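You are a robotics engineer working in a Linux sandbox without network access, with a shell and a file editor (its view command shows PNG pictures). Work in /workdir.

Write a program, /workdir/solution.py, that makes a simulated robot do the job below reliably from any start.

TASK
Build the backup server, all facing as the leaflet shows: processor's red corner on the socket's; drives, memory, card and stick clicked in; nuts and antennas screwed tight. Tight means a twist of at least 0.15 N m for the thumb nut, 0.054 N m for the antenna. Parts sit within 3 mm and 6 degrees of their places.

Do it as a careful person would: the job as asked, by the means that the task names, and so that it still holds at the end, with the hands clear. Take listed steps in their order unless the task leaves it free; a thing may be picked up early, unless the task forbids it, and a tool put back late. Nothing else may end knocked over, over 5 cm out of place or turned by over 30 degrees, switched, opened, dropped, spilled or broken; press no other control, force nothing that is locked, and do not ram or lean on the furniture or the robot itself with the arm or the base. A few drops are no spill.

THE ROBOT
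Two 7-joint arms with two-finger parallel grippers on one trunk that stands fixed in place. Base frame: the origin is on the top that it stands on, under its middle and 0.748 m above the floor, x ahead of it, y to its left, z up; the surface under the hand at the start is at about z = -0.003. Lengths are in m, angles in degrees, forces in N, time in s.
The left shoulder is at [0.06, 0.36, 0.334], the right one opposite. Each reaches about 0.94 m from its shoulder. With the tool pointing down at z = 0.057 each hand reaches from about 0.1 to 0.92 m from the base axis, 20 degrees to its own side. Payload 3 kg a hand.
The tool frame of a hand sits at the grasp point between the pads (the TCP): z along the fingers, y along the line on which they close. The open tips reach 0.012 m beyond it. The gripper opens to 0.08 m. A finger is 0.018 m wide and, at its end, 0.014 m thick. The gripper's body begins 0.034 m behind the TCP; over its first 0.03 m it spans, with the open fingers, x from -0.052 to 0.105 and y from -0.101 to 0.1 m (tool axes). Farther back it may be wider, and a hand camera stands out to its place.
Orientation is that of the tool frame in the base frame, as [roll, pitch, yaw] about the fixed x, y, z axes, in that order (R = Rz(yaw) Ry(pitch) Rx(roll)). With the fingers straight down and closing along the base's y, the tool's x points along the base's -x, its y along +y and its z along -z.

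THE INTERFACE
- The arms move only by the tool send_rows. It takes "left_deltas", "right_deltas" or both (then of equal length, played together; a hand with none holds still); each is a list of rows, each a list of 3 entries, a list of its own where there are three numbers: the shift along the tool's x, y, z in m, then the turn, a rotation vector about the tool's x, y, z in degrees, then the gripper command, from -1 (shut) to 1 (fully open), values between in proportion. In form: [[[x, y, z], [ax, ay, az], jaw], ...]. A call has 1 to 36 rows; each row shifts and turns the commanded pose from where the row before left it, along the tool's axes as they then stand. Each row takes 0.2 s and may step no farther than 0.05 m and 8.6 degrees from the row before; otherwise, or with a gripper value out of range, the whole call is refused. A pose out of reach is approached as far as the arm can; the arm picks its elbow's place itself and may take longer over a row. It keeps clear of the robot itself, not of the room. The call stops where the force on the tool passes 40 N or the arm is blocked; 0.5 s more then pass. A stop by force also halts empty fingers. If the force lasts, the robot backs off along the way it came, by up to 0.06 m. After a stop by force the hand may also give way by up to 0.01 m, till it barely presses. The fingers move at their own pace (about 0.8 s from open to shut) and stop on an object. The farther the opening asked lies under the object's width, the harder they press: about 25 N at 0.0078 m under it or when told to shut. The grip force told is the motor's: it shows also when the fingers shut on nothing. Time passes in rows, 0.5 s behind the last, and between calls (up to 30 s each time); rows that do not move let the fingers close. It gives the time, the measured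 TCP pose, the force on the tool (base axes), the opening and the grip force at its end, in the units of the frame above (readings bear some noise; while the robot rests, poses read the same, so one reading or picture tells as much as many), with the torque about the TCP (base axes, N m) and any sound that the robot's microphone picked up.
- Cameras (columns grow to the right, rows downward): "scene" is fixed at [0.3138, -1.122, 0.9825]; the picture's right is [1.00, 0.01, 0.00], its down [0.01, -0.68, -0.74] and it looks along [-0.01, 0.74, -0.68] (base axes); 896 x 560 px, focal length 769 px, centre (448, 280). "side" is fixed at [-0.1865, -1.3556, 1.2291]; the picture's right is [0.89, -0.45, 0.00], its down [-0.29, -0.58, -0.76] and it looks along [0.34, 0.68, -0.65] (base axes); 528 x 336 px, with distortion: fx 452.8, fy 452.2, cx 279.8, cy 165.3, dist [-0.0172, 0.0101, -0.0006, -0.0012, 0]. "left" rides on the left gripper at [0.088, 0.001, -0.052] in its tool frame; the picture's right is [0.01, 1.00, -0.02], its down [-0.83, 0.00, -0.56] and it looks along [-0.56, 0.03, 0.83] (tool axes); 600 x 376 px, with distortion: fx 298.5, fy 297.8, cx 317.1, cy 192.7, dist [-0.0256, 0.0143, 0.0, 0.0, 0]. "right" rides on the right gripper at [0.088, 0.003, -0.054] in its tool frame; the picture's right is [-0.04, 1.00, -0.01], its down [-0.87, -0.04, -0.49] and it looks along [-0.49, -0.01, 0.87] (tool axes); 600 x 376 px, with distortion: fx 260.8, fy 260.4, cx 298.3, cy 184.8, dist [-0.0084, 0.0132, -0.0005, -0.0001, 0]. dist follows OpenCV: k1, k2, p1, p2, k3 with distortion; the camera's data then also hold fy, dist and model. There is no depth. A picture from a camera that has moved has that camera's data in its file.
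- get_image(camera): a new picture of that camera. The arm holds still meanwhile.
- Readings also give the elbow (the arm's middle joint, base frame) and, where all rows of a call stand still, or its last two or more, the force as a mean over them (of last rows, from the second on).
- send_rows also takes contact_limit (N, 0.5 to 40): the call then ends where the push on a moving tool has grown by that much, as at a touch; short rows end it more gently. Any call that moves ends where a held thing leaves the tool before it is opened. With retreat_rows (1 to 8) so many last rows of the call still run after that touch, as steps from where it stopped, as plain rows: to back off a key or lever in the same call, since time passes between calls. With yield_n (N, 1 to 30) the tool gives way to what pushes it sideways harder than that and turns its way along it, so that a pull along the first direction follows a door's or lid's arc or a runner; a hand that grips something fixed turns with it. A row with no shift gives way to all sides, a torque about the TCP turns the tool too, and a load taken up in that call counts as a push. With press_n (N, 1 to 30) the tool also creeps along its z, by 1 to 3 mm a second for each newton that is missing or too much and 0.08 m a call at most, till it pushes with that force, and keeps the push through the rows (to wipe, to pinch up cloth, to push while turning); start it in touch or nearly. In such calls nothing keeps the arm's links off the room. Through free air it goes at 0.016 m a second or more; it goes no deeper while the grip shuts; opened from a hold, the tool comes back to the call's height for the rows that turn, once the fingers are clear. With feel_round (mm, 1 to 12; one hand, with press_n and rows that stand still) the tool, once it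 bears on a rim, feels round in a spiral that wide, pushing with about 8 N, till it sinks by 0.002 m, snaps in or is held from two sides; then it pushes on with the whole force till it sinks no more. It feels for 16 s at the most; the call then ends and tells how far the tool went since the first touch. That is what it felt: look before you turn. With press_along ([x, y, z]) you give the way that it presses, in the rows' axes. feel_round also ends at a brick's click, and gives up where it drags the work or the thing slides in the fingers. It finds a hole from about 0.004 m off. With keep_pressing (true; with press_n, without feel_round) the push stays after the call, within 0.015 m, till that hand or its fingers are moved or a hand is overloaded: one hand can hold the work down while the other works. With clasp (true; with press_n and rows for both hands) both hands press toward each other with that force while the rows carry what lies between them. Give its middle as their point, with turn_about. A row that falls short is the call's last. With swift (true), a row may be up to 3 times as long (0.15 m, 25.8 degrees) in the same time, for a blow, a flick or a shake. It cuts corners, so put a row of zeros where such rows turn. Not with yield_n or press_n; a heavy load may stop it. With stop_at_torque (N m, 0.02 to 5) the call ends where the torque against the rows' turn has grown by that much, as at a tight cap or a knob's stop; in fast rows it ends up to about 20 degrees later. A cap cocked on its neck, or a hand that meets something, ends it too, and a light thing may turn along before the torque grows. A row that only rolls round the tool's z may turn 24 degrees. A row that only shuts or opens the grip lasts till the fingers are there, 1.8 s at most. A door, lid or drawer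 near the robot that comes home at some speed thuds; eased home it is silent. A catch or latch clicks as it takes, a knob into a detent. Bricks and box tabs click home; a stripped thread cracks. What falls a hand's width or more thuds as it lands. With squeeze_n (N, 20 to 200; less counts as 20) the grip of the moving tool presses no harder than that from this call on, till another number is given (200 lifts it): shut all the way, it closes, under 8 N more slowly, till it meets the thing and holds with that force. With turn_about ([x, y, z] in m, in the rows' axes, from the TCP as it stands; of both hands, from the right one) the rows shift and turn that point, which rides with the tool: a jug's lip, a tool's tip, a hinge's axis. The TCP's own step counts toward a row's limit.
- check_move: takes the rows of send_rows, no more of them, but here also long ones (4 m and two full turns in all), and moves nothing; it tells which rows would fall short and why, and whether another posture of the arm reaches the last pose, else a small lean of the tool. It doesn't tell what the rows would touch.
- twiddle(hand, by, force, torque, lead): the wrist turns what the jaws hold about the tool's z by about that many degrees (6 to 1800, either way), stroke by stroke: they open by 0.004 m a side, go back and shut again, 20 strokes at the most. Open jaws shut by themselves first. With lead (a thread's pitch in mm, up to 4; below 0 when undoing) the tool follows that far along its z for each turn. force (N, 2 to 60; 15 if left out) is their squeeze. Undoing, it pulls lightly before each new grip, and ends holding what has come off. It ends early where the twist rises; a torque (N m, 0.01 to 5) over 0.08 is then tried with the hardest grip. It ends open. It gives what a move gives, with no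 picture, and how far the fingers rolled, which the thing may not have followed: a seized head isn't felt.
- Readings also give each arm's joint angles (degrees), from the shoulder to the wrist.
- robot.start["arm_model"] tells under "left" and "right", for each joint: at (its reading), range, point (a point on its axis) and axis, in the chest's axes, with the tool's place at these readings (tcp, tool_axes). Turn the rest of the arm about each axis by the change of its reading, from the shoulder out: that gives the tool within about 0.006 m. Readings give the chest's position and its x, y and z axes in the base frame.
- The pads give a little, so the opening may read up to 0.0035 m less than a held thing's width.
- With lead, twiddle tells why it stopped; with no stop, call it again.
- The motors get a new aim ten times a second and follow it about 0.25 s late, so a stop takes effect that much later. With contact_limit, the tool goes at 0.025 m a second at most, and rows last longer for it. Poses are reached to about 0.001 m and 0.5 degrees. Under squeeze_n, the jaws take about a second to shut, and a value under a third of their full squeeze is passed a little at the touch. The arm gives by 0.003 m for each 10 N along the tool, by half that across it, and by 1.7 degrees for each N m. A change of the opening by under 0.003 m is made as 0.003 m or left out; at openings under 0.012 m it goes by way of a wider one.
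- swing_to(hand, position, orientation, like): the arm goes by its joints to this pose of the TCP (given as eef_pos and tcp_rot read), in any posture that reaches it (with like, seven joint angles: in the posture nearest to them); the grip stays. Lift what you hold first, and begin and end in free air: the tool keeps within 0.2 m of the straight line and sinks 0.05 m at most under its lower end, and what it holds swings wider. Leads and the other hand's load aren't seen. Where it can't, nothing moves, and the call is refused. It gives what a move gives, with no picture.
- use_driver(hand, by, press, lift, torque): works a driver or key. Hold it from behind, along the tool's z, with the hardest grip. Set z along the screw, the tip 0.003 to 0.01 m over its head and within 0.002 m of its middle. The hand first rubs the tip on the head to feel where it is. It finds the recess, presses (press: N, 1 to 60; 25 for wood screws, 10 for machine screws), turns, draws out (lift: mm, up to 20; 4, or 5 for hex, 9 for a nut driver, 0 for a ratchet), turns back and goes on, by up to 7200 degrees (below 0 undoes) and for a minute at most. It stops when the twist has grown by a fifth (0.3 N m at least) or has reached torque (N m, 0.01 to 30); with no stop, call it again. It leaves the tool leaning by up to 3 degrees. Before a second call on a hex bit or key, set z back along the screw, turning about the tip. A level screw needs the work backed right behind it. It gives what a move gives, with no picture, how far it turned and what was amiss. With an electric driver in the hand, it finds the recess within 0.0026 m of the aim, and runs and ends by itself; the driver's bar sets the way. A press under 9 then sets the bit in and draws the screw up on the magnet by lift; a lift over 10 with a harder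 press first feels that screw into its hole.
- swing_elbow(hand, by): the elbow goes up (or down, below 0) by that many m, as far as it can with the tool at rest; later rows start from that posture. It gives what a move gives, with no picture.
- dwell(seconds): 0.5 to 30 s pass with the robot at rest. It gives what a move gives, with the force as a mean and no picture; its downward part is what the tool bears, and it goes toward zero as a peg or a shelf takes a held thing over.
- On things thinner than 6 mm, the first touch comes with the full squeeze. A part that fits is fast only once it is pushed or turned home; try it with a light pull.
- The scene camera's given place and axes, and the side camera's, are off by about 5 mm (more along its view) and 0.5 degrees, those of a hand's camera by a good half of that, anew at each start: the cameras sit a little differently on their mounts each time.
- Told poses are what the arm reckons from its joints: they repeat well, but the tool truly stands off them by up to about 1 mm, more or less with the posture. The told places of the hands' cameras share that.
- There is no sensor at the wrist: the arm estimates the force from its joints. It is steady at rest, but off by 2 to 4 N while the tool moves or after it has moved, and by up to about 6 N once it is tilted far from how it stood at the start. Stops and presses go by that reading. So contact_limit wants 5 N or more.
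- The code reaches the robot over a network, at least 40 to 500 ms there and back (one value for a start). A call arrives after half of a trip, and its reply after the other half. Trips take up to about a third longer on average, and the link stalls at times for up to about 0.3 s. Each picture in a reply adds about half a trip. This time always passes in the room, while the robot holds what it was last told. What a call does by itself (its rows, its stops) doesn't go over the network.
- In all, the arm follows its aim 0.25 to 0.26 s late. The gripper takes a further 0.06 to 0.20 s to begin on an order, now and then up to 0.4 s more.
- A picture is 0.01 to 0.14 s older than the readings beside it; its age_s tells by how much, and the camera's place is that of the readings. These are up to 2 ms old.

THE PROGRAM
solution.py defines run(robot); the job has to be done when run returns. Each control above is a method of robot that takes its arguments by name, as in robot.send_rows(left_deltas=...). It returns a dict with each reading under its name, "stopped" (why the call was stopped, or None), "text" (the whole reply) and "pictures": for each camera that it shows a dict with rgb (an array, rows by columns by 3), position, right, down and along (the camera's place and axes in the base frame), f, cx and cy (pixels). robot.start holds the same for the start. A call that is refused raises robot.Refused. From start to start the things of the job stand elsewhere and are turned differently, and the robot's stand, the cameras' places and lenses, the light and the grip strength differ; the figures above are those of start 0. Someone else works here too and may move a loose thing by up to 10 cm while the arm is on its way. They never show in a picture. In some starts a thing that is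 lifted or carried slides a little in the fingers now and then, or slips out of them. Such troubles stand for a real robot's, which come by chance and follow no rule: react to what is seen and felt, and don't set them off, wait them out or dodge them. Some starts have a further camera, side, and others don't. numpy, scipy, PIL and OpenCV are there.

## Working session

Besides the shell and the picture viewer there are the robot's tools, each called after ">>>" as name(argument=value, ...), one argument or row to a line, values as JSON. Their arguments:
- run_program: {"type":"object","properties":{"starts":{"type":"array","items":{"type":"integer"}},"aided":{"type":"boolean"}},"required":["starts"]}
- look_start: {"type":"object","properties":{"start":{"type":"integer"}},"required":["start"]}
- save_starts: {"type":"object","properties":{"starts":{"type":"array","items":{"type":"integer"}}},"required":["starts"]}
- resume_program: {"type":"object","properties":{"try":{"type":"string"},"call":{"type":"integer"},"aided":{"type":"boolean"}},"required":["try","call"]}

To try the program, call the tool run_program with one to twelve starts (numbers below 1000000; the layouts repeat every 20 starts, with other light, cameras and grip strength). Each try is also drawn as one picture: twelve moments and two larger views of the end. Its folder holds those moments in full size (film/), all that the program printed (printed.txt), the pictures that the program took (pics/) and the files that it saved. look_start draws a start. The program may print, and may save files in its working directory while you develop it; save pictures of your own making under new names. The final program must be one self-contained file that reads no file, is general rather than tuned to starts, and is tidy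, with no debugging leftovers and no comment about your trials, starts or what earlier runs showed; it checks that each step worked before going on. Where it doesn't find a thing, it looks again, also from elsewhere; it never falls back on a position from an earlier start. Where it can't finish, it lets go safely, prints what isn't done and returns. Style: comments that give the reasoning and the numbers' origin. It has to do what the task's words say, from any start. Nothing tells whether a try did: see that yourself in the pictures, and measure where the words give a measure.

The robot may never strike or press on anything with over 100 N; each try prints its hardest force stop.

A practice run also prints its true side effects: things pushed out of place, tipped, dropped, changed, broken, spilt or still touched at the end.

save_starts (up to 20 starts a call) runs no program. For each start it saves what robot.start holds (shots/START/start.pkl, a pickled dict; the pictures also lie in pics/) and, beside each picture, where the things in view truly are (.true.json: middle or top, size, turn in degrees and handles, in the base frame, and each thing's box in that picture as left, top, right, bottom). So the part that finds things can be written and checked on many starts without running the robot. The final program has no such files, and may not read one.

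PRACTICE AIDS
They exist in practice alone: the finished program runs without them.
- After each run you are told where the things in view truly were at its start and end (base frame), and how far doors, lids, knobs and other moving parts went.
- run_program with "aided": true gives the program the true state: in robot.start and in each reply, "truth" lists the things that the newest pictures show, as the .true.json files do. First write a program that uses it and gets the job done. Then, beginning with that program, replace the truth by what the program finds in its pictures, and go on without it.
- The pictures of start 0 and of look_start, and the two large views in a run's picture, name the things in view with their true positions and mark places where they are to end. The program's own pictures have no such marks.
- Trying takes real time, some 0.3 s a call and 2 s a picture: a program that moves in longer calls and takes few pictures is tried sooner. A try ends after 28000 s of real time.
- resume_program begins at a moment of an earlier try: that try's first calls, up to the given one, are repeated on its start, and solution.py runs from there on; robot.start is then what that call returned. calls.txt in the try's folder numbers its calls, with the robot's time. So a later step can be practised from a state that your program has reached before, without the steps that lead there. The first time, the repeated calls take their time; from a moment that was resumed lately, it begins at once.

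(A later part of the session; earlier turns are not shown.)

View /workdir/v/a.png

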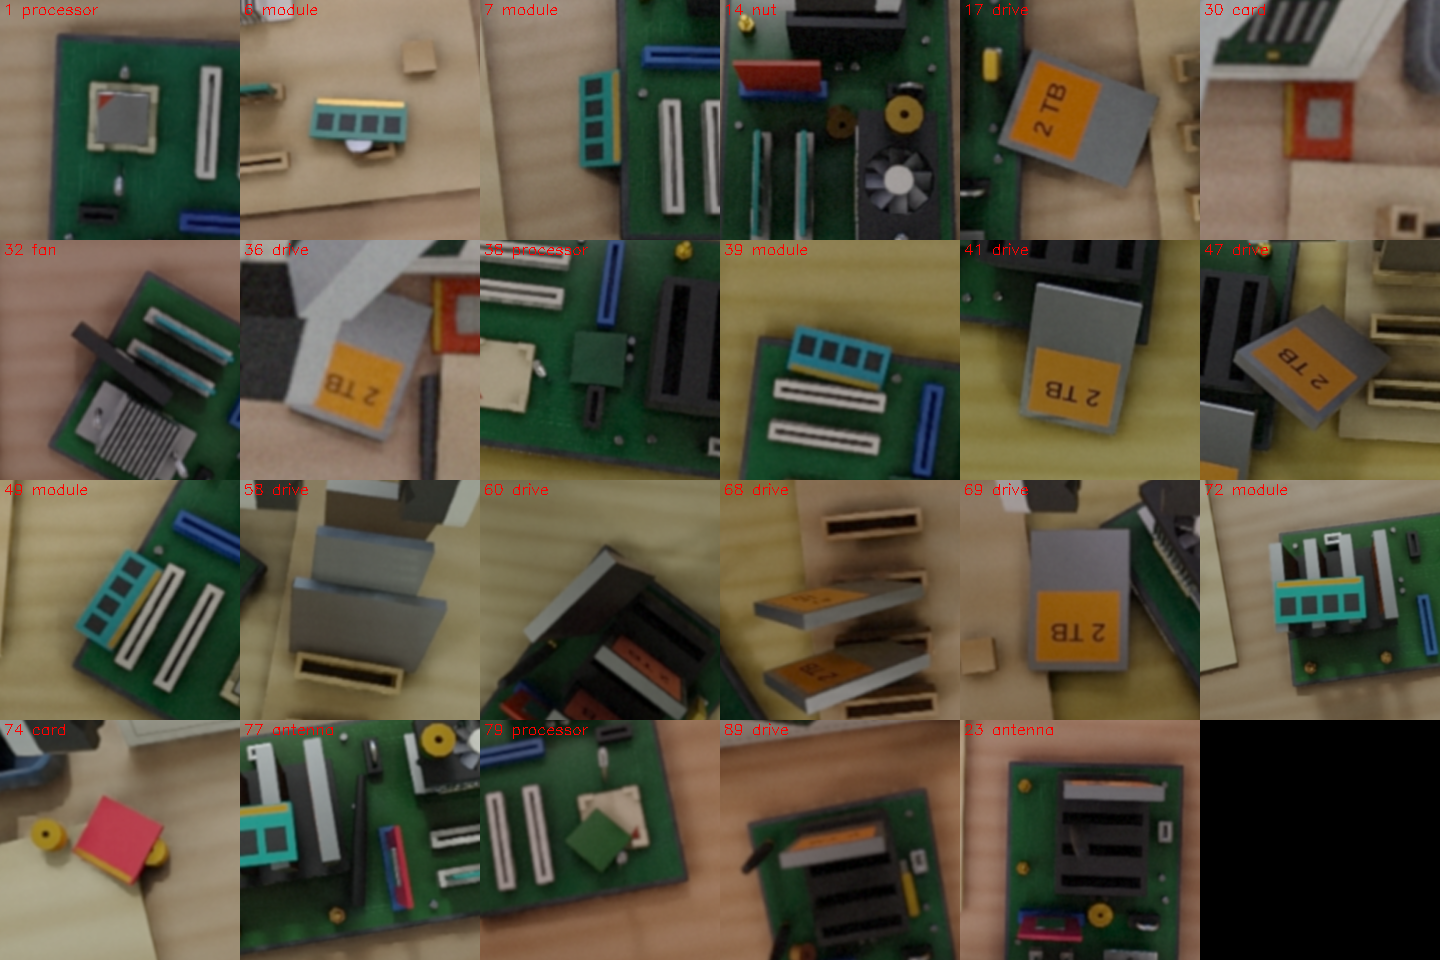

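```bash
cd /workdir && wc -l src/* && ls runs | tail -12 && cat dev/build.sh && cat dev/log.py && cat dev/drop.py
```

```text
     6 src/10_head.py
   209 src/20_geom.py
   140 src/30_models.py
   244 src/40_vision.py
   320 src/45_find.py
   258 src/50_arm.py
   145 src/55_grip.py
   745 src/60_job.py
  2067 total
033_start91
033_start92
033_start95
033_start96
035_start120
035_start122
035_start124
035_start127
035_start130
035_start133
035_start134
035_start137
#!/bin/bash
cd /workdir/dev; cat ../src/*.py "$@" > ../solution.py; python3 -m py_compile ../solution.py

np.set_printoptions(precision=2, suppress=True, linewidth=200)
def start_log(robot):
    global REC, LOG
    REC = Recorder(robot); LOG = open('log.txt', 'w'); return REC
def log(*a, quiet=False):
    print('%s%d' % ('~' * bool(quiet), REC.n), *a, file=LOG, flush=True)
def six(T): return np.r_[T[:3, 3], rotvec(T)].round(1)
def dump_cal(job): _pk.dump((job.scene.server.pose, job.scene.server.scale, {a.name: a.mount.error for a in job.arms}, {a.name: a.mount.white for a in job.arms}), open('cal.pk', 'wb'))
def true_error(part, body=None):
    body = body or part.body
    t = min([t for t in REC.truth or [] if t['name'] == part.kind.name], key=lambda t: length(np.array(t['centre']) * 1e3 - body.middle), default=None)
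    true_error.size = length(np.array(t['centre']) * 1e3 - body.middle) if t else 0
    if t: return '%s y%d t%d' % (((np.array(t['centre']) * 1e3 - body.middle) @ body.pose[:3, :3]).round(1), 0 if part.kind.tight else round(wrap(t['yaw'] + part.kind.yaw - yaw_of(body.pose), part.kind.period)), t['tilt'])
def show(job, name):
    a = job.grip.arm; r = a.reply
    log("  " + name, six(job.off_seat())[:3], (r['stopped'] or '').split('): ')[-1][:40], r.get('heard') or '', r.get('fingers rolled') or '', quiet=name == "twiddle" and not r["stopped"])
class TimeUp(BaseException): pass
CAP = 3000
_log = log
def log(*a, quiet=False):
    _log(*a, quiet=quiet)
    if REC.t > CAP: raise TimeUp()
_run = run
def run(robot):
    try: _run(robot)
    except TimeUp: print('TIME UP'); _log('TIME UP')
    _log('END %ds' % REC.t)
SEEN = {}
def note_truth(job):
    T = REC.truth or []; srv = [t for t in T if t['name'] == 'backup server']
    if not srv or job.scene.server is None: return
    S = srv[0]['size'][0] / .28; B = shift(srv[0]['centre'][0] * 1e3, srv[0]['centre'][1] * 1e3, srv[0]['foot_top_z'][0] * 1e3) @ turn(z=srv[0]['yaw'])
    for k in LEAFLET_ORDER:
        for i, place in enumerate(k.places):
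            for t in T:
                if t['name'] == k.name:
                    off = apply(inverse(B), np.array(t['centre']) * 1e3) - np.r_[place, k.floor + k.shape.middle[2]] * S
                    if length(off) < 13: SEEN[k.name, i] = off, 0 if k.tight else wrap(t['yaw'] - srv[0]['yaw'], k.period), 0 if k is CELL else t['tilt']
_look = Job.look
def look_(job, arm):
    v = _look(job, arm); note_truth(job); return v
Job.look = look_
_build = Job.build
def build_(job):
    _build(job)
    if REC.truth:
        x, y = job.scene.server.middle[:2]; job.sweep(job.working, (x - 40, x + 60), (y - 70, y + 70))
        bad = [(k.name, i, *([s[0].round(1).tolist(), round(s[1]), s[2]] if s else ['missing'])) for k in LEAFLET_ORDER for i in range(len(k.places)) for s in [SEEN.get((k.name, i))] if not s or length(s[0]) > 2.6 or abs(s[1]) > 4 or s[2] > 4]
        _log('VERDICT', bad or 'good')
Job.build = build_
RNG = np.random.default_rng(int(_time.time()))
_bring = Job.bring
def bring_(job, rim):
    g = job.grip; a = g.arm
    if not getattr(g.part, 'dropped', 0) and RNG.random() < 0.8:
        g.part.dropped = 1
        top = job.over_seat(CLEAR_HEIGHT - g.seat[2, 3]); way = job.way(a, a.aim, top, g) + [job.over_seat(rim + 16)]
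        poses = [p for x, y in zip([a.aim] + way, way) for p in line(x, y, 30)]
        k = RNG.integers(1, len(poses) + 1); poses = (poses + poses[-1:] * 3)[:k + 2]
        if len(poses) > 8: a.follow(poses[:-6], 30); poses = poses[-6:]
        rows, aim = a.rows([p for x, y in zip([a.aim] + poses, poses) for p in line(x, y, 40)], a.aim)
        for r in rows[-2:]: r[2] = min(2 * (g.width + 14) / WIDEST - 1, 1)
        a.call('send_rows', **{a.name + '_deltas': rows}); a.aim = a.pose; a.set_jaws(0)
        log('  DROP', g.part.kind.name, a.pose[:3, 3].round())
        raise Trouble('the held thing left the tool (test)')
    _bring(job, rim)
Job.bring = bring_
Job.run_down = lambda *a: None
Job.tighten = lambda *a: True
_again = Job.look_again
def again_(job, part):
    try: _again(job, part)
    except Trouble:
        part.futile = getattr(part, 'futile', 0) + 1
        if part.futile >= 2: job.scene.parts.remove(part); raise KeyError('futile') from None
        raise
Job.look_again = again_
ATTEMPTS = 9
CAP = 3300
```

```bash
cd /workdir && cat src/60_job.py | head -c 29000
```

```text
# ---------------------------------------------------------------------------------------------
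# The job
# ---------------------------------------------------------------------------------------------

CLEAR_HEIGHT = 155          # over the tallest thing (an antenna on the server), wherever it may stand
GENTLE_STEP = 10            # a row's length near things: 50 mm/s, at which a late stop stays under 100 N
SLIDE = 13                  # a part may hang that much lower than it was taken, and still be held
ATTEMPTS = 12


class Job:
    def __init__(self, robot):
        self.arms = [Arm(robot, 'left'), Arm(robot, 'right')]
        self.scene = Scene([arm.shoulder for arm in self.arms])
        self.working = None         # the one arm that is over the table
        self.grip = None            # while a part is in the hand
        self.taken_from = None

    # Getting about -----------------------------------------------------------------------------

    def park(self, arm):
        """Take the hand aside, and turn the narrow side of the shoulder to the work."""
        if apart(arm.aim, arm.aside).max() > 5:
            arm.follow(arm.route(arm.aim, arm.aside, arm.aside[2, 3]))
        arm.swing(arm.aside, arm.posture(arm.aside, -45 * arm.side))

    def use(self, arm):
        """The hands do not keep clear of each other by themselves, so one works at a time."""
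        if arm is not self.working:
            if self.working is not None:
                self.park(self.working)
            arm.swing(arm.aside)
            self.working = arm

    def moving(self, arm, pose, grip):
        """The hand at that pose, with what it carries."""
        if grip is None:
            return arm.hand(pose, arm.opening)
        return arm.hand(pose, grip.width) + [grip.part.body.at(pose @ inverse(grip.hold))]

    def clear_height(self, arm, pose, grip):
        """The height of the tool at which it and its load pass over everything but the leaflet."""
        return CLEAR_HEIGHT + pose[2, 3] - min(body.bottom for body in self.moving(arm, pose, grip))

    def way(self, arm, start, end, grip=None):
        """The lowest way that keeps 12 mm from everything, or else the one that keeps farthest."""
        def room(pose):
            return self.scene.room(self.moving(arm, pose, grip), grip and grip.part)

        def ways():
            if length((end - start)[:2, 3]) < 120:
                yield [], arm.route(start, end), []
                lowest = max(start[2, 3], end[2, 3])
            else:
                lowest = max(self.clear_height(arm, pose, grip) for pose in (start, end))
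            for height, straight in itertools.product(lowest + np.array([0, 40, 90, 150, 220]), (0, 50)):
                a, b = (shift(z=np.clip(height - pose[2, 3], 0, straight)) @ pose for pose in (start, end))
                yield [a] * bool(straight), arm.route(a, b, height), [end] * bool(straight)

        tried, enough = [], min(12, room(start) - 0.5, room(end) - 0.5)
        for up, across, down in ways():
            tried.append((up + across + down, min(map(room, across))))
            if tried[-1][1] > enough:
                break
        if best(tried)[1] < min(enough, 5): log('  TIGHT WAY', round(best(tried)[1], 1), round(enough, 1)) #dev
        return best(tried)[0]

    def go(self, arm, pose, step=ROW_SHIFT):
        self.use(arm)
        arm.move(self.way(arm, arm.aim, pose, self.grip), step)

    def untwist(self, onwards=None):
        """Swing into the plain posture, and on to over a further pose, high enough for the 50 mm that a swing may sink.

        Led by rows towards its shoulder or away from it, an arm twists, and from there it does not get far.
        """
        arm, twisted = self.working, abs(self.working.joints[2]) > 50 or abs(self.working.joints[4]) > 70
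        for more in (50, 120, 190) if twisted or onwards is not None else ():
            height = self.clear_height(arm, arm.aim, self.grip) + more
            here, there = (arm.eased(shift(z=max(height - pose[2, 3], 0)) @ pose)
                           for pose in (arm.aim, arm.aim if onwards is None else onwards))
            if all(self.scene.room(self.moving(arm, pose, self.grip), self.grip and self.grip.part) > 40
                   for pose in arm.route(here, there)[::-2]):
                before = np.round(arm.joints) #dev
                arm.follow(self.way(arm, arm.aim, here, self.grip), 3 * GENTLE_STEP)
                for pose in [here] * twisted + [there] * (onwards is not None):
                    arm.swing(pose)
                log('  untwist', more, before, np.round(arm.joints), quiet=abs(arm.joints[2]) < 50) #dev
                return

    def look_from(self, arm, poses):
        """A list with the picture from the first of the poses that is free and in reach, if any is."""
        self.use(arm)
        free = (pose for pose in poses if abs(arm.twist(pose)) < 155
                and self.scene.room(self.moving(arm, pose, self.grip), self.grip and self.grip.part) > 18)
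        for pose in itertools.islice(free, 10):
            way = self.way(arm, arm.aim, pose, self.grip)
            if arm.reaches(way):
                arm.follow(way)
                return [self.look(arm)]
        log('  no viewpoint') #dev
        return []

    # Looking -----------------------------------------------------------------------------------

    def look(self, arm):
        view = arm.look()
        if self.grip is not None:
            self.grip.part.body = self.grip.part.body.at(arm.pose @ inverse(self.grip.hold))
            view.load = [self.grip.part.body]
        return view

    def sweep(self, arm, xs, ys):
        """Pictures from over a grid of places; higher ahead, where the leaflet stands 260 mm tall."""
        places = [(x, y) for row, y in enumerate(ys) for x in xs[::-1 if row % 2 else 1]]
        return [view for x, y in places for view in self.look_from(
            arm, (arm.viewpoint(np.array([x, y, max(340, 200 + 0.45 * x)]), 0, 0, (380 - x) / 20 - more)
                  for more in (0, 15, 30)))]

    def sweep_table(self):
        return [view for arm in sorted(self.arms, key=lambda arm: arm is not self.working)
                for view in self.sweep(arm, (230, 370, 490), arm.side * np.array([440, 270, 100]))]

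    def survey(self):
        """Find the server, measure the cameras' mounts on it, and find the parts."""
        scene = self.scene
        views = self.sweep_table()
        scene.server = find_server(views)
        leaflet = find_leaflet(views, scene.server.pose[2, 3])
        scene.fixed.append(leaflet.at(shift(x=-5) @ leaflet.pose))      # it is known no better than that
        middle, around = scene.server.middle, []
        for arm in sorted(self.arms, key=lambda arm: arm is not self.working):
            bearing = np.degrees(np.arctan2(*(middle - arm.shoulder)[1::-1]))
            for twist, slant, distance in ((0, 0, 280), (75, 20, 260), (-10, 38, 240), (-90, 20, 260), (-175, 40, 240)):
                around += self.look_from(arm, (arm.viewpoint(middle, distance + more, bearing + arm.side * twist,
                                                             slant + (30 - slant) * more / 100) for more in (0, 40, 80)))
        around += [view for view in views if view.sees(scene.server.corners).mean() > 0.9]
        # A picture that is first laid on the wrong edges comes right once the others have shown the mounts' errors.
        for ways in (leeway(4, 8, 0.3, 1.5), leeway(4, 4, 0.2, 1), leeway(2, 2, 0.1, 0.4)):
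            scene.server = calibrate(scene.server, around, ways)
        scene.table = scene.server.pose[2, 3]
        balance(scene.server, around)
        log('server', six(scene.server.pose), scene.server.scale, len(around), 'leaflet', six(leaflet.pose)); dump_cal(self) #dev
        scene.ground, scene.first_views = find_ground(views, scene.server), views
        scene.find_missing(views, WORK_AREA)
        scene.first_found = [part.body for part in scene.parts if part.body]

    def look_again(self, part):
        """Look for a part round the place where it was last, and then over the whole table."""
        if part.last_seen is not None:
            x, y = np.clip(part.last_seen[0], 260, 440), part.last_seen[1]
            views = self.sweep(self.arms[int(y < 0)], (x - 70, x + 70), (y - 90, y, y + 90))
            self.scene.find_missing(views, area_round(part.last_seen, 170), anywhere=True)
        if part.body is None:
            self.scene.find_missing(self.sweep_table(), WORK_AREA, anywhere=True)
        if part.body is None:
            raise Trouble('it is nowhere to be seen')

    def close_views(self, grip, leaving=False):
        """Two near pictures of a part: one from about where the grip comes, one at a wide angle to it."""
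        arm, tool, views = grip.arm, grip.tool, []
        arm.opening = WIDEST
        aims = [tool, arm.eased(tool_pose(tool[:3, 3], heading_of(tool)), 0.8)]
        aims = aims[:1] if apart(*aims)[1] < 4 else aims
        for angles in [(80, -80, 55, -55, 115, -115), (0, 20, -20, 180)][::-1 if leaving else 1]:
            poses = [(0.5 * back + 0.4 * abs(abs(angle) - angles[0]), aim @ turn(z=angle) @ shift(z=-back))
                     for aim in aims for angle in angles for back in (65, 100, 135, 175)]
            poses.sort(key=lambda pair: pair[0] + arm.effort(pair[1]))
            views += self.look_from(arm, (pose for _, pose in poses))
        return self.broadside_views(grip, views) + views

    def broadside_views(self, grip, views):
        """A further picture of a plate's face, if those given do not tell its front from its back."""
        arm, kind, body, others = grip.arm, grip.part.kind, grip.part.body, self.scene.bodies(grip.part)
        if kind not in (CARD, DRIVE) or lean_of(body.pose) > 20 or self.scene.other_hand or abs(
                front_shown(kind, body, views, others) - front_shown(kind, body.spun(180), views, others)) > 0.2:
            return []
        log('  broadside', quiet=True) #dev
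        poses = [arm.viewpoint(body.world(kind.front[0]).mean(0), distance, yaw_of(body.pose) + side + aside, slant)
                 for distance in (190, 260) for side in (90, -90) for aside in (0, 30, -30) for slant in (35, 45)]
        return self.look_from(arm, sorted(poses, key=arm.effort))

    def track_server(self, views):
        """Follow the server's small shifts. False if the last picture does not show it where it was."""
        scene, held = self.scene, self.grip and self.grip.part
        before, fits = scene.server.at(shift(z=scene.table - scene.server.pose[2, 3]) @ scene.server.pose), []
        for doubt in (0.3, 1.5):
            scene.put_server(before)
            scene.put_server(fit(before, views, leeway(doubt, 0.1, 0, 0.4 * doubt), scene.bodies(before, held), 150)[0])
            leap = length(scene.server.corners - before.corners).max() > 2      # less likely than a false fit
            fits.append((scene.server, scene.support(views[-1], held) - 0.08 * leap))
        server, score = best(fits)
        log('  server', len(views), six(inverse(before.pose) @ server.pose), [round(f[1], 2) for f in fits], quiet=score > .42 and apart(before.pose, server.pose).max() < 1.5) #dev
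        scene.put_server(server if score > 0.35 else before)
        return score > 0.35

    def find_server_again(self, arm):
        scene = self.scene
        x, y = np.clip(scene.server.middle[0], 280, 400), scene.server.middle[1]
        views = self.sweep(arm, (x - 70, x + 70), (y - 110, y + 110, y))
        server = scene.server.at(find_server(views).pose)
        server.pose[2, 3] = scene.table
        fits = []
        for start in (scene.server, server):
            scene.put_server(start)
            fits.append(fit(start, views, leeway(4, 0.1, 0, 2), scene.bodies(start, self.grip and self.grip.part), 200))
        scene.put_server(best(fits)[0])
        log('  SERVER AGAIN', six(scene.server.pose), [round(f[1], 2) for f in fits]) #dev

    def measure_near(self, part, views):
        """The part as near pictures show it, or None if they do not show it where it was."""
        scene, kind, before = self.scene, part.kind, part.body
        others, area = scene.bodies(part), area_round(before.middle, before.shape.radius + 20)
        (body, score), enough = scene.measure(faced(kind, before, views, others), views, others, 1.2, True), 0.4
        for attitudes in (UPRIGHT, kind.fallen):
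            for start, _ in scene.search(kind, views, area, others, attitudes):
                if length(start.middle - before.middle) < 15:
                    other, enough = scene.measure(start, views, others, 1.2, True), 0.27    # its colour is there
                    body, score = other if other[1] > score + 0.02 else (body, score)
            if score > 0.45 and lean_of(before.pose) < 45:
                break
        self.note = round(score, 2), enough, round(lean_of(body.pose)) #dev
        if score < enough:
            return None
        if lean_of(body.pose) < 8:                              # it leans in its slot, and the fingers will right it
            body = scene.settled(body)
        alike = likenesses(kind, body) + likenesses(kind, body, kind in (CARD, DRIVE, CELL))
        return faced(kind, min(alike, key=lambda one: apart(one.pose, before.pose)[1]), views, others)  # as planned, if in doubt

    def has_left(self, part, views):
        """Whether the pictures show enough of a part's place to tell that it is not there."""
        hiding = self.scene.bodies(part)
        if sum(edges.share.sum() for edges in edges_of(part.body, views, hiding, 1)) < 40:
            return False
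        return fit(part.body, views, leeway(2, 5, 1, 3), hiding, 100)[1] < 0.25

    def locate(self, part, views):
        """Measure a part in near pictures. False if it or a neighbour is not where it was."""
        scene, before = self.scene, part.body
        body = self.measure_near(part, views)
        part.body = body or before
        log('  located', len(views), six(inverse(before.pose) @ part.body.pose), *self.note, true_error(part), faced.note if part.kind.front else '', quiet=self.note[0] > .42 and true_error.size < 1.4 and len(views) > 1 and not self.note[2]) #dev
        gone = [other for other in scene.parts if other is not part and other.body and other.seat is None
                and other.body.gap(before) < 120 and self.has_left(other, views)] + [part] * (body is None)
        for other in gone:
            log('  MOVED', other.kind.name, true_error(other)) #dev
            scene.refuted += [(other.kind, other.body.middle)] * (other is part)
            other.lose()
        for other in gone:
            if other.body is None:
                self.look_again(other)
        return not gone and (apart(before.pose, part.body.pose) < (12, 16)).all()

    # Taking a part -----------------------------------------------------------------------------

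    def in_reach(self, grip, *onwards):
        """Whether the arm can take the part where it is, and carry it to a further pose of the part."""
        arm = grip.arm
        self.use(arm)
        poses = arm.route(arm.aim, grip.tool, self.clear_height(arm, grip.tool, None))
        for pose in onwards:
            poses += arm.route(grip.tool, pose @ grip.hold, self.clear_height(arm, grip.tool, grip))
        return arm.reaches(poses)

    def takers(self, giving_arm, part, seats):
        arms = [arm for arm in self.arms if arm is not giving_arm]
        grips = sorted(grips_from_top(arms, part, seats, self.scene.server), key=lambda grip: grip.cost)
        cheapest = {}                                           # of the seats that one hold can go to
        for grip in grips:
            if grip.cost < 170 and grip.hold.tobytes() not in cheapest and fits_at_seat(grip, self.scene):
                cheapest[grip.hold.tobytes()] = grip
        return list(cheapest.values())

    def grip_to_seat(self, arms, part, seats):
        """The easiest grip that takes the part straight to one of the seats, if there is any."""
        scene, beyond = self.scene, set()
        grips = (grip for grip in with_room(grips_from_top(arms, part, seats, scene.server), scene)
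                 if (grip.arm, grip.hold.tobytes()) not in beyond and fits_at_seat(grip, scene))
        for grip in itertools.islice(grips, 60):
            log('  option', grip.note, grip.arm.name, 'w', round(grip.width), 'lean', round(180 - lean_of(grip.tool)), 'along', round(grip.hold[0, 3]), quiet=grip.note[0] < 70) #dev
            if not self.in_reach(grip):
                beyond.add((grip.arm, grip.hold.tobytes()))
            elif self.in_reach(grip, scene.server.pose @ grip.seat):
                return grip
        return None

    def grip_to_hand(self, arms, part, seats):
        """The easiest grip that takes the part to the other hand, if there is any."""
        takers = {arm: self.takers(arm, part, seats) for arm in arms}
        for grip in itertools.islice(with_room(grips_from_above(arms, part), self.scene), 120):
            if any(self.in_reach(grip, pose) for _, pose in meetings(grip, takers[grip.arm])[:2]):
                log('  pick', grip.note, grip.arm.name, 'w', round(grip.width), 'lean', round(180 - lean_of(grip.tool)), six(grip.hold)) #dev
                return grip
        return None

    def grip_to_table(self, arms, part):
        """The easiest grip of all: the part can be set down in the open, and taken anew there."""
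        grips = itertools.islice(with_room(grips_from_above(arms, part), self.scene), 30)
        return next(filter(self.in_reach, grips), None)

    def make_room(self, part):
        """The tall drives may keep the hands off a part. Stand one in a bay, to be clicked in when its turn comes."""
        drives = [other for other in self.scene.parts if other.kind is DRIVE]
        if part.kind is DRIVE or not any(drive.body and drive.seat is None
                                         and length(drive.body.middle - part.body.middle) < 200 for drive in drives):
            return False
        log('  MAKE ROOM') #dev
        self.fill(DRIVE, [bay for bay in BAYS if not any(drive.sits_at(bay) for drive in drives)][-1], loosely=True)
        return True

    def choose(self, part, seats):
        while True:
            if part.body is None:
                self.look_again(part)
            self.untwist()
            arms = sorted(self.arms, key=lambda arm: arm is not self.working)
            grip = self.grip_to_seat(arms, part, seats) if lean_of(part.body.pose) < 50 else None
            if grip is None and part.seat is None:
                if lean_of(part.body.pose) < 8 and self.make_room(part):
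                    continue
                grip = self.grip_to_hand(arms, part, seats)
                if grip is None and self.make_room(part):
                    continue
                grip = grip or self.grip_to_table(arms, part)
            if grip is None:
                part.passed_over += 1
                raise Trouble('no hand gets at it')
            return grip

    def approach(self, grip):
        grip.arm.set_jaws(grip.opening)
        self.go(grip.arm, grip.hover, GENTLE_STEP)

    def close_on(self, grip):
        """From the hover, go over the part and shut the fingers."""
        arm, part = grip.arm, grip.part
        part.missed.append(grip.tool)                           # till it is known to have worked
        arm.feel_to(grip.tool, 4, 15)
        short, back = (arm.pose - grip.tool)[:3, 3], unit((grip.hover - grip.tool)[:3, 3])
        if length(np.cross(short, back)) > 2.5 or short @ back > max(2.5, 0.4 * grip.overlap):
            raise Trouble('the fingers do not get round it')
        if short @ back > 1.5:                                  # one stands on a holder or a mat's edge
            arm.follow([shift(*0.7 * back) @ arm.pose], 2)
        hold = between_pads(inverse(part.body.pose) @ arm.pose, grip.hold)
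        arm.set_jaws(0)
        log('  width', round(arm.width, 1), round(grip.width, 1), arm.reply[arm.name + '_grasp_force'], arm.force, quiet=abs(arm.width - grip.width + 1) < 1.5) #dev
        if not max(grip.width - 5, 0.9) < arm.width < grip.width + 2.5:         # the pads give by up to 3.5 mm
            if part.seat is not None and arm.width < grip.width / 2:
                part.lose()
            raise Trouble('the fingers did not close on it')
        part.missed.pop()
        grip.hold, grip.width, self.grip, arm.heard = hold, arm.width, grip, ''

    def lift_out(self):
        """Draw the part out of its holder, twisting it to and fro: if it jammed, the light mat would come along."""
        arm, shape = self.grip.arm, self.grip.part.kind.shape
        twist = min(4.5, np.degrees(0.8 / shape.high[0]))       # its ends move by a little more than the slot's play
        steps = [(0, 0, 0.6 * row, 0, 0, twist * np.sin(row * np.pi / 3)) for row in range(1, 25)] + [(0, 0, 24, 0, 0, 0)]
        arm.move([nudged(arm.aim, np.array(step), self.grip.part.body.middle) for step in steps], 2.5)

    def take_in_seat(self, part, seats):
        grip = self.choose(part, [min(seats, key=lambda seat: apart(seat, part.seat)[1])])
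        self.approach(grip)
        if not self.track_server([grip.arm.look()]):
            self.find_server_again(grip.arm)
        self.approach(grip)
        self.close_on(grip)

    def take(self, part, seats):
        for _ in range(4):
            grip = self.choose(part, seats)
            if length(grip.arm.wrist(grip.tool)) < NEAREST + 20:
                self.untwist(grip.tool)
            views = self.close_views(grip)
            if not views or self.locate(part, views):
                break
        else:
            raise Trouble('its place stays in doubt')
        self.approach(grip)
        score = fit(part.body, [grip.arm.look()], leeway(0.7, 0.5, 1.5, 1), self.scene.bodies(part))[1]
        log('  pre', round(score, 2), true_error(part), quiet=score > .38 and true_error.size < 1.6) #dev
        if score < 0.3:                                         # someone may have moved it just now
            views = self.close_views(grip)
            if views and not self.locate(part, views):
                raise Trouble('it was moved')
            self.approach(grip)
        self.close_on(grip)
        self.taken_from = part.body.pose
        self.lift_out()

    def hand_over(self, seats):
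        """Hold the part out to the other hand, which looks at it and takes it by its top."""
        giver, scene = self.grip, self.scene
        part, other = giver.part, self.arms[giver.arm is self.arms[0]]
        other.swing(other.aside)
        for taker, pose in meetings(giver, self.takers(giver.arm, part, seats))[:12]:
            if all(grip.arm.reaches(grip.arm.route(grip.arm.aim, pose @ grip.hold, MEETING_PLACE[2] + 20))
                   for grip in (giver, taker)):
                break
        else:
            self.park(other)
            self.put_down()
            raise Trouble('no hand gets it to its seat')
        log('  meeting', round(taker.width), six(taker.hold), six(pose)) #dev
        self.go(giver.arm, pose @ giver.hold, 2 * GENTLE_STEP)
        part.body = part.body.at(giver.arm.pose @ inverse(giver.hold))
        self.grip, self.working, scene.other_hand = None, taker.arm, giver.hand(part.body.pose, giver.width)
        try:
            views = self.close_views(taker)
            body, score = fit(part.body, views, leeway_about(giver.tool, part.body, (2, 1, 2, 1, 4, 1)),
                              scene.other_hand, 200)
            log('  offered', len(views), six(inverse(part.body.pose) @ body.pose), round(score, 2), true_error(part, body)) #dev
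            if score < 0.25:
                raise Trouble('it is not seen in the fingers')
            part.body = faced(part.kind, body, views, scene.other_hand)     # the side on which it lay shows only now
            if apart(part.body.pose, body.pose)[1] > 45:
                turned = inverse(part.body.pose) @ body.pose
                giver.hold, giver.lift = turned @ giver.hold, turned[:3, :3] @ giver.lift
                self.taken_from = self.taken_from @ inverse(turned)
                raise Trouble('it is the other way round')
            self.approach(taker)
            self.close_on(taker)
        finally:
            keeper, leaver = (taker, giver) if self.grip else (giver, taker)
            self.grip, self.working, scene.other_hand = keeper, keeper.arm, []
            leaver.arm.set_jaws(leaver.width + 8)
            leaver.arm.follow([leaver.arm.aim @ shift(z=-110)], GENTLE_STEP)
            self.park(leaver.arm)

    # Putting it in -----------------------------------------------------------------------------

    def over_seat(self, height, beside=(0, 0)):
        """The tool's pose with the part that far over its home."""
        return self.scene.server.pose @ self.grip.seat @ shift(*beside, height) @ self.grip.hold

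    def off_seat(self):
        """Where the held part is, seen from its home."""
        return inverse(self.scene.server.pose @ self.grip.seat) @ self.grip.arm.pose @ inverse(self.grip.hold)

    def follow_slide(self, view):
        """See whether the held part has slid down or swivelled between the pads, and if so allow for it."""
        grip, body, tool = self.grip, self.grip.part.body, self.grip.arm.pose
        if grip.part.kind in (PROCESSOR, CELL) or grip.part.kind.clicks and grip.width < 12:
            return                                              # too little shows; that is left to touch
        view.load, pads = [], tool @ shift(z=TIP - min(grip.overlap, 18) / 2)
        still = fit(body, [view], leeway_about(pads, body, (0.4,) * 6), [self.scene.server])[1]
        slid, score = best(fit(lower, [view], leeway_about(pads, lower, (1, 0.4, 2, 0.3, 5, 0.3)), [self.scene.server], 150)
                           for lower in (body.at(shift(z=-down) @ body.pose) for down in (1, 5, 9, 13)))
        log('  held', round(still, 2), round(score, 2), six(inverse(body.pose) @ slid.pose), true_error(grip.part), quiet=score < still + .12 and true_error.size < 2) #dev
        if score > max(still + 0.15, 0.5):
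            grip.part.body, grip.hold = slid, between_pads(inverse(slid.pose) @ tool, grip.hold)
            if not fits_at_seat(grip, self.scene, 0):
                self.put_down()
                raise Trouble('it has slid too far')
        view.load = [grip.part.body]

    def bring(self, rim):
        """Carry the part over its seat, and see that both are still as they were before going lower."""
        arm, views = self.grip.arm, []
        for height, step in ((CLEAR_HEIGHT - self.grip.seat[2, 3], 3 * GENTLE_STEP), (rim + SLIDE + 4, GENTLE_STEP)):
            self.go(arm, self.over_seat(height), step)
            views.append(self.look(arm))
            self.follow_slide(views[-1])
            if not self.track_server(views):
                before = self.scene.server.pose
                self.find_server_again(arm)
                if apart(before, self.scene.server.pose).max() > 3:
                    raise Trouble('the server is not where it was')
                self.go(arm, self.over_seat(height), step)

    def enter(self, tries):
        """Get the part into the mouth of its seat. False if it has not gone in at so many tries.

        The play is some 0.3 mm a side, and camera and arm are good to 0.5 mm. So the part is set down
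        lightly, and where it bears on the rim it is lifted and set down a little beside, in the order
        of a sunflower's seeds. Nothing is dragged over the rim.
        """
        grip, arm, kind = self.grip, self.grip.arm, self.grip.part.kind
        rim = expected = (kind.rim - kind.floor) * self.scene.server.scale
        self.bring(rim)
        seed, height, probes, depth = 0, rim + SLIDE, [], 0.55 * kind.mouth
        notes = [] #dev
        for count in range(tries):
            beside = 0.45 * np.sqrt(seed) * np.array([np.cos(2.4 * count), np.sin(2.4 * count)])
            if probes and min(probes)[0] < rim - depth:         # as the rim has turned out, that one was in
                beside, probes = min(probes)[1:], []
            arm.move([shift(z=max(height, rim) + 4 - self.off_seat()[2, 3]) @ arm.pose,
                      self.over_seat(max(height, rim) + 4, beside)], 4)
            arm.feel_to(self.over_seat(rim - min(kind.mouth + 0.8, 4.5), beside), 1.6, 14)
            height = self.off_seat()[2, 3]
            notes.append(np.r_[self.off_seat()[:2, 3], height - expected].round(1)) #dev
            if height < rim - depth or 'snap' in arm.heard:
                log('  entered', len(notes), *notes[:-1][:2], notes[-1], quiet=len(notes) < 3) #dev
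                grip.hold = shift(*self.off_seat()[:2, 3], rim - expected) @ grip.hold
                grip.part.seat, grip.part.turned = grip.seat, 0
           
```

```bash
cd /workdir && cat src/60_job.py | tail -c +29001
```

```text
     return True
            probes.append((height, *beside))
            seed = 0 if height > rim + 1.5 else seed + 1
            rim = max(rim, height)                              # the part may have slid down in the fingers
        log('  not entered', *notes[:4], true_error(grip.part, grip.part.body.at(arm.pose @ inverse(grip.hold)))) #dev
        return False

    def lower(self):
        """Lower the part in its seat till it bears."""
        for height, step in ((10, 4), (-1.5, 1.6)):
            if self.off_seat()[2, 3] > height + 2:
                self.grip.arm.feel_to(shift(z=height - self.off_seat()[2, 3]) @ self.grip.arm.aim, step, 12)

    def push_home(self):
        """Push no harder than it takes: catches want 5 to 25 N. True if it feels and sounds like home."""
        arm, kind = self.grip.arm, self.grip.part.kind
        hardest, stalled, snapped = 32 if kind.clicks else 20 if kind is CELL else 0, 0, 0
        notes = [] #dev
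        for _ in range(30):
            height, force = self.off_seat()[2, 3], arm.force
            snapped += 'snap' in arm.heard                      # it takes up to 2 mm before the part is down
            home = snapped > 2 or height < 0.8 and (snapped > 0 or not kind.clicks)
            stalled = stalled + 1 if length(force) > max(hardest, 12) else 0
            notes.append((round(height, 1), round(force[2]))) #dev
            bears = (arm.pose - arm.aim)[2, 3] > 1.2 and force[2] > 4
            if bears and (home or not hardest) or stalled > 3 or height < -5:       # the last: it slides in the fingers
                break
            # A millimetre more is 3 to 6 N. The arm bends aside under a push; 0.1 mm a newton undoes most of that.
            aside = 0.1 * (force[:2] - force[:2].clip(-2, 2))
            arm.lean_on(shift(*aside, 0 if stalled else -1) @ arm.aim)
        log('  pushed', len(notes), *notes[:-1][-2:], notes[-1], force[:2], six(self.off_seat()), arm.heard, quiet=len(notes) < 12 and abs(height) < 1.2) #dev
        arm.lean_on(shift(z=(arm.pose - arm.aim)[2, 3] - 0.3) @ arm.aim)
        return home and abs(height) < 1.5 and kind is not PROCESSOR     # its socket is too shallow to go by feel

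    def widest_stroke(self):
        """The pose from which the wrist has room for the widest stroke round the screwed part, and its angle."""
        arm, grip = self.grip.arm, self.grip
        now = arm.twist(arm.aim)
        for first, angle in [*((first, 180) for first in (90, 130, 50)),
                             *((first, 90) for first in (45, 90, 0, 135, -45)), (now + 20, 40)]:
            twists = np.r_[np.linspace(now, first, 12), np.linspace(first, first - angle, 12)]
            poses = [arm.aim @ turn(z=now - twist) for twist in twists]
            if all(self.scene.room(arm.hand(pose, grip.width + 9), grip.part) > 2 for pose in poses) and arm.reaches(poses):
                break
        log('  stroke', round(first), angle, round(now), quiet=angle == 180) #dev
        return poses[11], angle

    def wind_back(self, start, opening):
        """Each stroke starts from the same place, or the light server would be walked over the table."""
        arm = self.grip.arm
        arm.set_jaws(opening)
        arm.roll(arm.twist(arm.aim) - arm.twist(start))
        arm.move([shift(z=(arm.aim - start)[2, 3] - min(self.off_seat()[2, 3] + 1, 0)) @ start])

    def run_down(self, start, angle):
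        """Screw the part on till shortly before it bears."""
        arm, part = self.grip.arm, self.grip.part
        while part.turned + angle / 2 < part.kind.thread * part.body.scale:
            self.wind_back(start, self.grip.width + 9 if part.turned else 0)    # held till its thread has caught
            arm.set_jaws(0)
            if arm.width < self.grip.width / 2:
                raise Trouble('it has left its thread')
            arm.roll(angle, PITCH)
            part.turned += angle
        show(self, 'run down') #dev

    def tighten(self, start, angle):
        """Turn on till the twist has twice reached two thirds more than asked for: the arm only estimates it.

        True if the part first ran on freely, as it does on a thread that has been met squarely.
        """
        arm, asked = self.grip.arm, self.grip.part.kind.tight
        torque, reached, rolled = asked * 5 / 3, 0, 0
        while rolled < 3000 and torque > 1.1 * asked:
            self.wind_back(start, self.grip.width + 9)
            arm.unfold_wrist()
            stopped = arm.call('twiddle', hand=arm.name, by=min(angle, 120), force=60, lead=PITCH, torque=torque)
            show(self, 'twiddle') #dev
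            if not stopped:
                reached, rolled = 0, rolled + min(angle, 120)
            elif 'torque asked for' in stopped:
                reached += 1
            elif 'slip' in stopped:                             # a weak grip does not get that far
                torque *= 0.9
            else:
                raise Trouble(stopped)
            if reached == 2:
                return rolled > 0
        raise Trouble('it did not come tight')

    def let_go(self):
        grip, arm, part = self.grip, self.grip.arm, self.grip.part
        part.body = part.body.at(arm.pose @ inverse(grip.hold))
        if part.seat is not None:
            part.seat = grip.seat @ shift(z=max(self.off_seat()[2, 3], 0))
            self.scene.put_server(self.scene.server)
        self.grip = None
        arm.set_jaws(grip.width + 6)
        arm.rise(length(grip.lift) + 25)

    def inspect(self, grip):
        """See from two sides how the part sits. True if it is inside the task's 3 mm and 6 degrees."""
        part, scene, kind = grip.part, self.scene, grip.part.kind
        views = self.close_views(grip, leaving=True)
        if not self.track_server(views):
            self.find_server_again(grip.arm)
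            views = self.close_views(grip)
        home, others = part.body.at(scene.server.pose @ grip.seat), scene.bodies(part)
        snapped = 'snap' in grip.arm.heard                      # which it does only if it faces the right way
        starts = [body if snapped else faced(kind, body, views, others) for body in (home, part.body)]
        close, loose = (best(fit(body, views, ways, others) for body in starts)
                        for ways in (leeway(0.4, 0.4, 0.3, 0.5), leeway(1, 2, 2, 1)))
        seen, score = loose if loose[1] > close[1] + 0.08 else close      # a loose fit always finds a little more
        off, angle = seen.middle - home.middle, lean_of(seen.pose) if kind.tight else apart(seen.pose, home.pose)[1]
        log('  seated', off.round(1), round(angle, 1), round(score, 2), 'true', true_error(part, home), quiet=length(off) < 1.2 and angle < 2 and score > .4 and true_error.size < 1.5) #dev
        is_home = length(off) < 2.5 and angle < (6 if kind.clicks else 4.5)     # a plate leans by its slot's play
        cocked = kind.clicks and not snapped and abs(seen.pose[2, 0]) * kind.shape.high[0] > 1.5    # an end rides on the rim
        if score < 0.25:
            part.lose()
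        elif not cocked and (is_home or (kind.clicks or kind.tight) and length(off[:2]) < 3 and angle < 20):
            part.seat = grip.seat @ shift(z=max(off[2], 0))
            scene.put_server(scene.server)
            return is_home
        else:
            part.body, part.seat = seen, None       # it is lifted and set in anew
        return False

    def put_down(self):
        """Set the held part down level in the open, turned so that the hand has room."""
        scene, grip, arm = self.scene, self.grip, self.grip.arm
        body = scene.settled(grip.part.body.at(self.taken_from))
        body = body.at(shift(*scene.open_place(arm.shoulder, grip.part) - body.middle[:2], scene.table - body.bottom) @ body.pose)
        log('  open place', body.middle.round()) #dev
        tool = min((body.spun(angle).pose @ grip.hold for angle in range(0, 360, 30)), key=lambda tool: arm.effort(tool)
                   - 10 * scene.room(self.moving(arm, shift(z=MAT) @ tool, grip), grip.part))
        self.go(arm, shift(z=HOLDER_TOP + 5) @ tool, 2 * GENTLE_STEP)
        arm.feel_to(shift(z=-2) @ tool, 2, 10)
        self.let_go()

    # The whole ---------------------------------------------------------------------------------

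    def install(self, part, seats, loosely):
        again = part.seat is not None
        if self.grip is None:
            (self.take_in_seat if again else self.take)(part, seats)
        if not again:
            self.untwist()
            if self.grip.seat is None:
                self.hand_over(seats)
            if not (self.enter(13) or self.enter(32)):          # these cover 1.6 and 2.5 mm around the aim
                self.put_down()
                raise Trouble('it does not enter its seat')
        grip, kind = self.grip, part.kind
        self.lower()
        if kind.tight and lean_of(grip.arm.aim) < 178.5:        # it waits on its post for an upright hand
            self.let_go()
            return self.install(part, seats, loosely)
        if kind.tight:
            self.push_home()
            stroke = self.widest_stroke()
            self.run_down(*stroke)
            sure = loosely or self.tighten(*stroke)
        else:
            sure = loosely or self.push_home()
        self.let_go()
        if not sure and not (self.inspect(grip) and (again or 'snap' in grip.arm.heard or not kind.clicks)):
            raise Trouble('it is not home')
        if not loosely:
            part.seat, part.home = grip.seat, True
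            self.scene.put_server(self.scene.server)

    def recover(self):
        """After a trouble, get the hand into free air and find out what has become of its part."""
        arm, grip = self.working, self.grip
        if arm is None:
            return
        arm.follow([arm.pose])
        if grip is not None and arm.width < grip.width / 2:
            off = self.off_seat() if grip.seat is not None else shift(x=np.inf)
            if length(off[:2, 3]) < 6:
                grip.part.seat = grip.seat          # it may have dropped into its seat
            else:
                grip.part.body, self.grip = grip.part.body.at(arm.pose @ inverse(grip.hold)), None
                grip.part.lose()
        if self.grip is not None and grip.part.seat is not None:
            self.let_go()
            self.inspect(grip)
        elif arm.aim[2, 3] < CLEAR_HEIGHT:
            if self.grip is None:
                arm.set_jaws(max(arm.opening, arm.width + 6))
            arm.rise(40)

    def fill(self, kind, place, loosely=False):
        """Get a part of that kind home at the place. The one nearest to the robot goes first, while there is room."""
        scene, part, held = self.scene, None, 0
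        seats = [scene.seat(kind, place, angle) for angle in range(0, 360, kind.period)]
        for attempt in range(ATTEMPTS):
            try:
                if attempt:
                    self.recover()
                    held = held + 1 if self.grip else 0
                    if held == 2 or held and self.grip.part is not part:
                        self.put_down()
                free = [other for other in scene.parts if other.kind is kind and (other.seat is None or other.sits_at(place))]
                part = min(free, key=lambda other: (other.seat is None, other.passed_over, other is not part,
                                                    other.body.middle[0] if other.body else 0))
                log('==', kind.name, part.body and part.body.middle.round(), '%ds' % REC.t) #dev
                return self.install(part, seats, loosely)
            except Trouble as trouble:
                why = trouble
                log('  TROUBLE', str(trouble)[:80]) #dev
            except Exception: log(__import__('traceback').format_exc()[-700:]); why = 'CRASH'; break #dev
        raise Trouble(f'{kind.name}: {why}')

    def build(self):
        """Do the leaflet's steps in their order."""
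        for arm in self.arms:
            arm.follow([shift(z=max(340 - arm.aim[2, 3], 0)) @ arm.aim])
        for arm in sorted(self.arms, key=lambda arm: -arm.side * arm.aim[1, 3]):
            self.park(arm)
        self.survey()
        for kind in LEAFLET_ORDER:
            if kind is NUT:         # the fan overhangs the fins: one nut alone, once tight, would lever it up
                self.fill(kind, kind.places[-1], loosely=True)
            for place in kind.places:
                try: self.fill(kind, place); continue #dev
                except Trouble as trouble: log('GIVEN UP', trouble); self.leave_off(); continue #dev
                self.fill(kind, place)

    def leave_off(self):
        """Set down what is still in the hand, and take the hand away."""
        for step in (self.recover, lambda: self.grip and self.put_down(),
                     lambda: self.working and self.park(self.working)):
            try:
                step()
            except Trouble as trouble:
                print('While leaving off:', trouble)


def run(robot):
    robot = start_log(robot) #dev
    job = Job(robot)
    try:
        job.build()
    except Trouble as trouble:
        print('Stopped:', trouble)
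    job.leave_off()
    left = [part.kind.name for part in job.scene.parts if not part.home]
    print('Not done: ' + ', '.join(left) if left else 'The server is built.')
```

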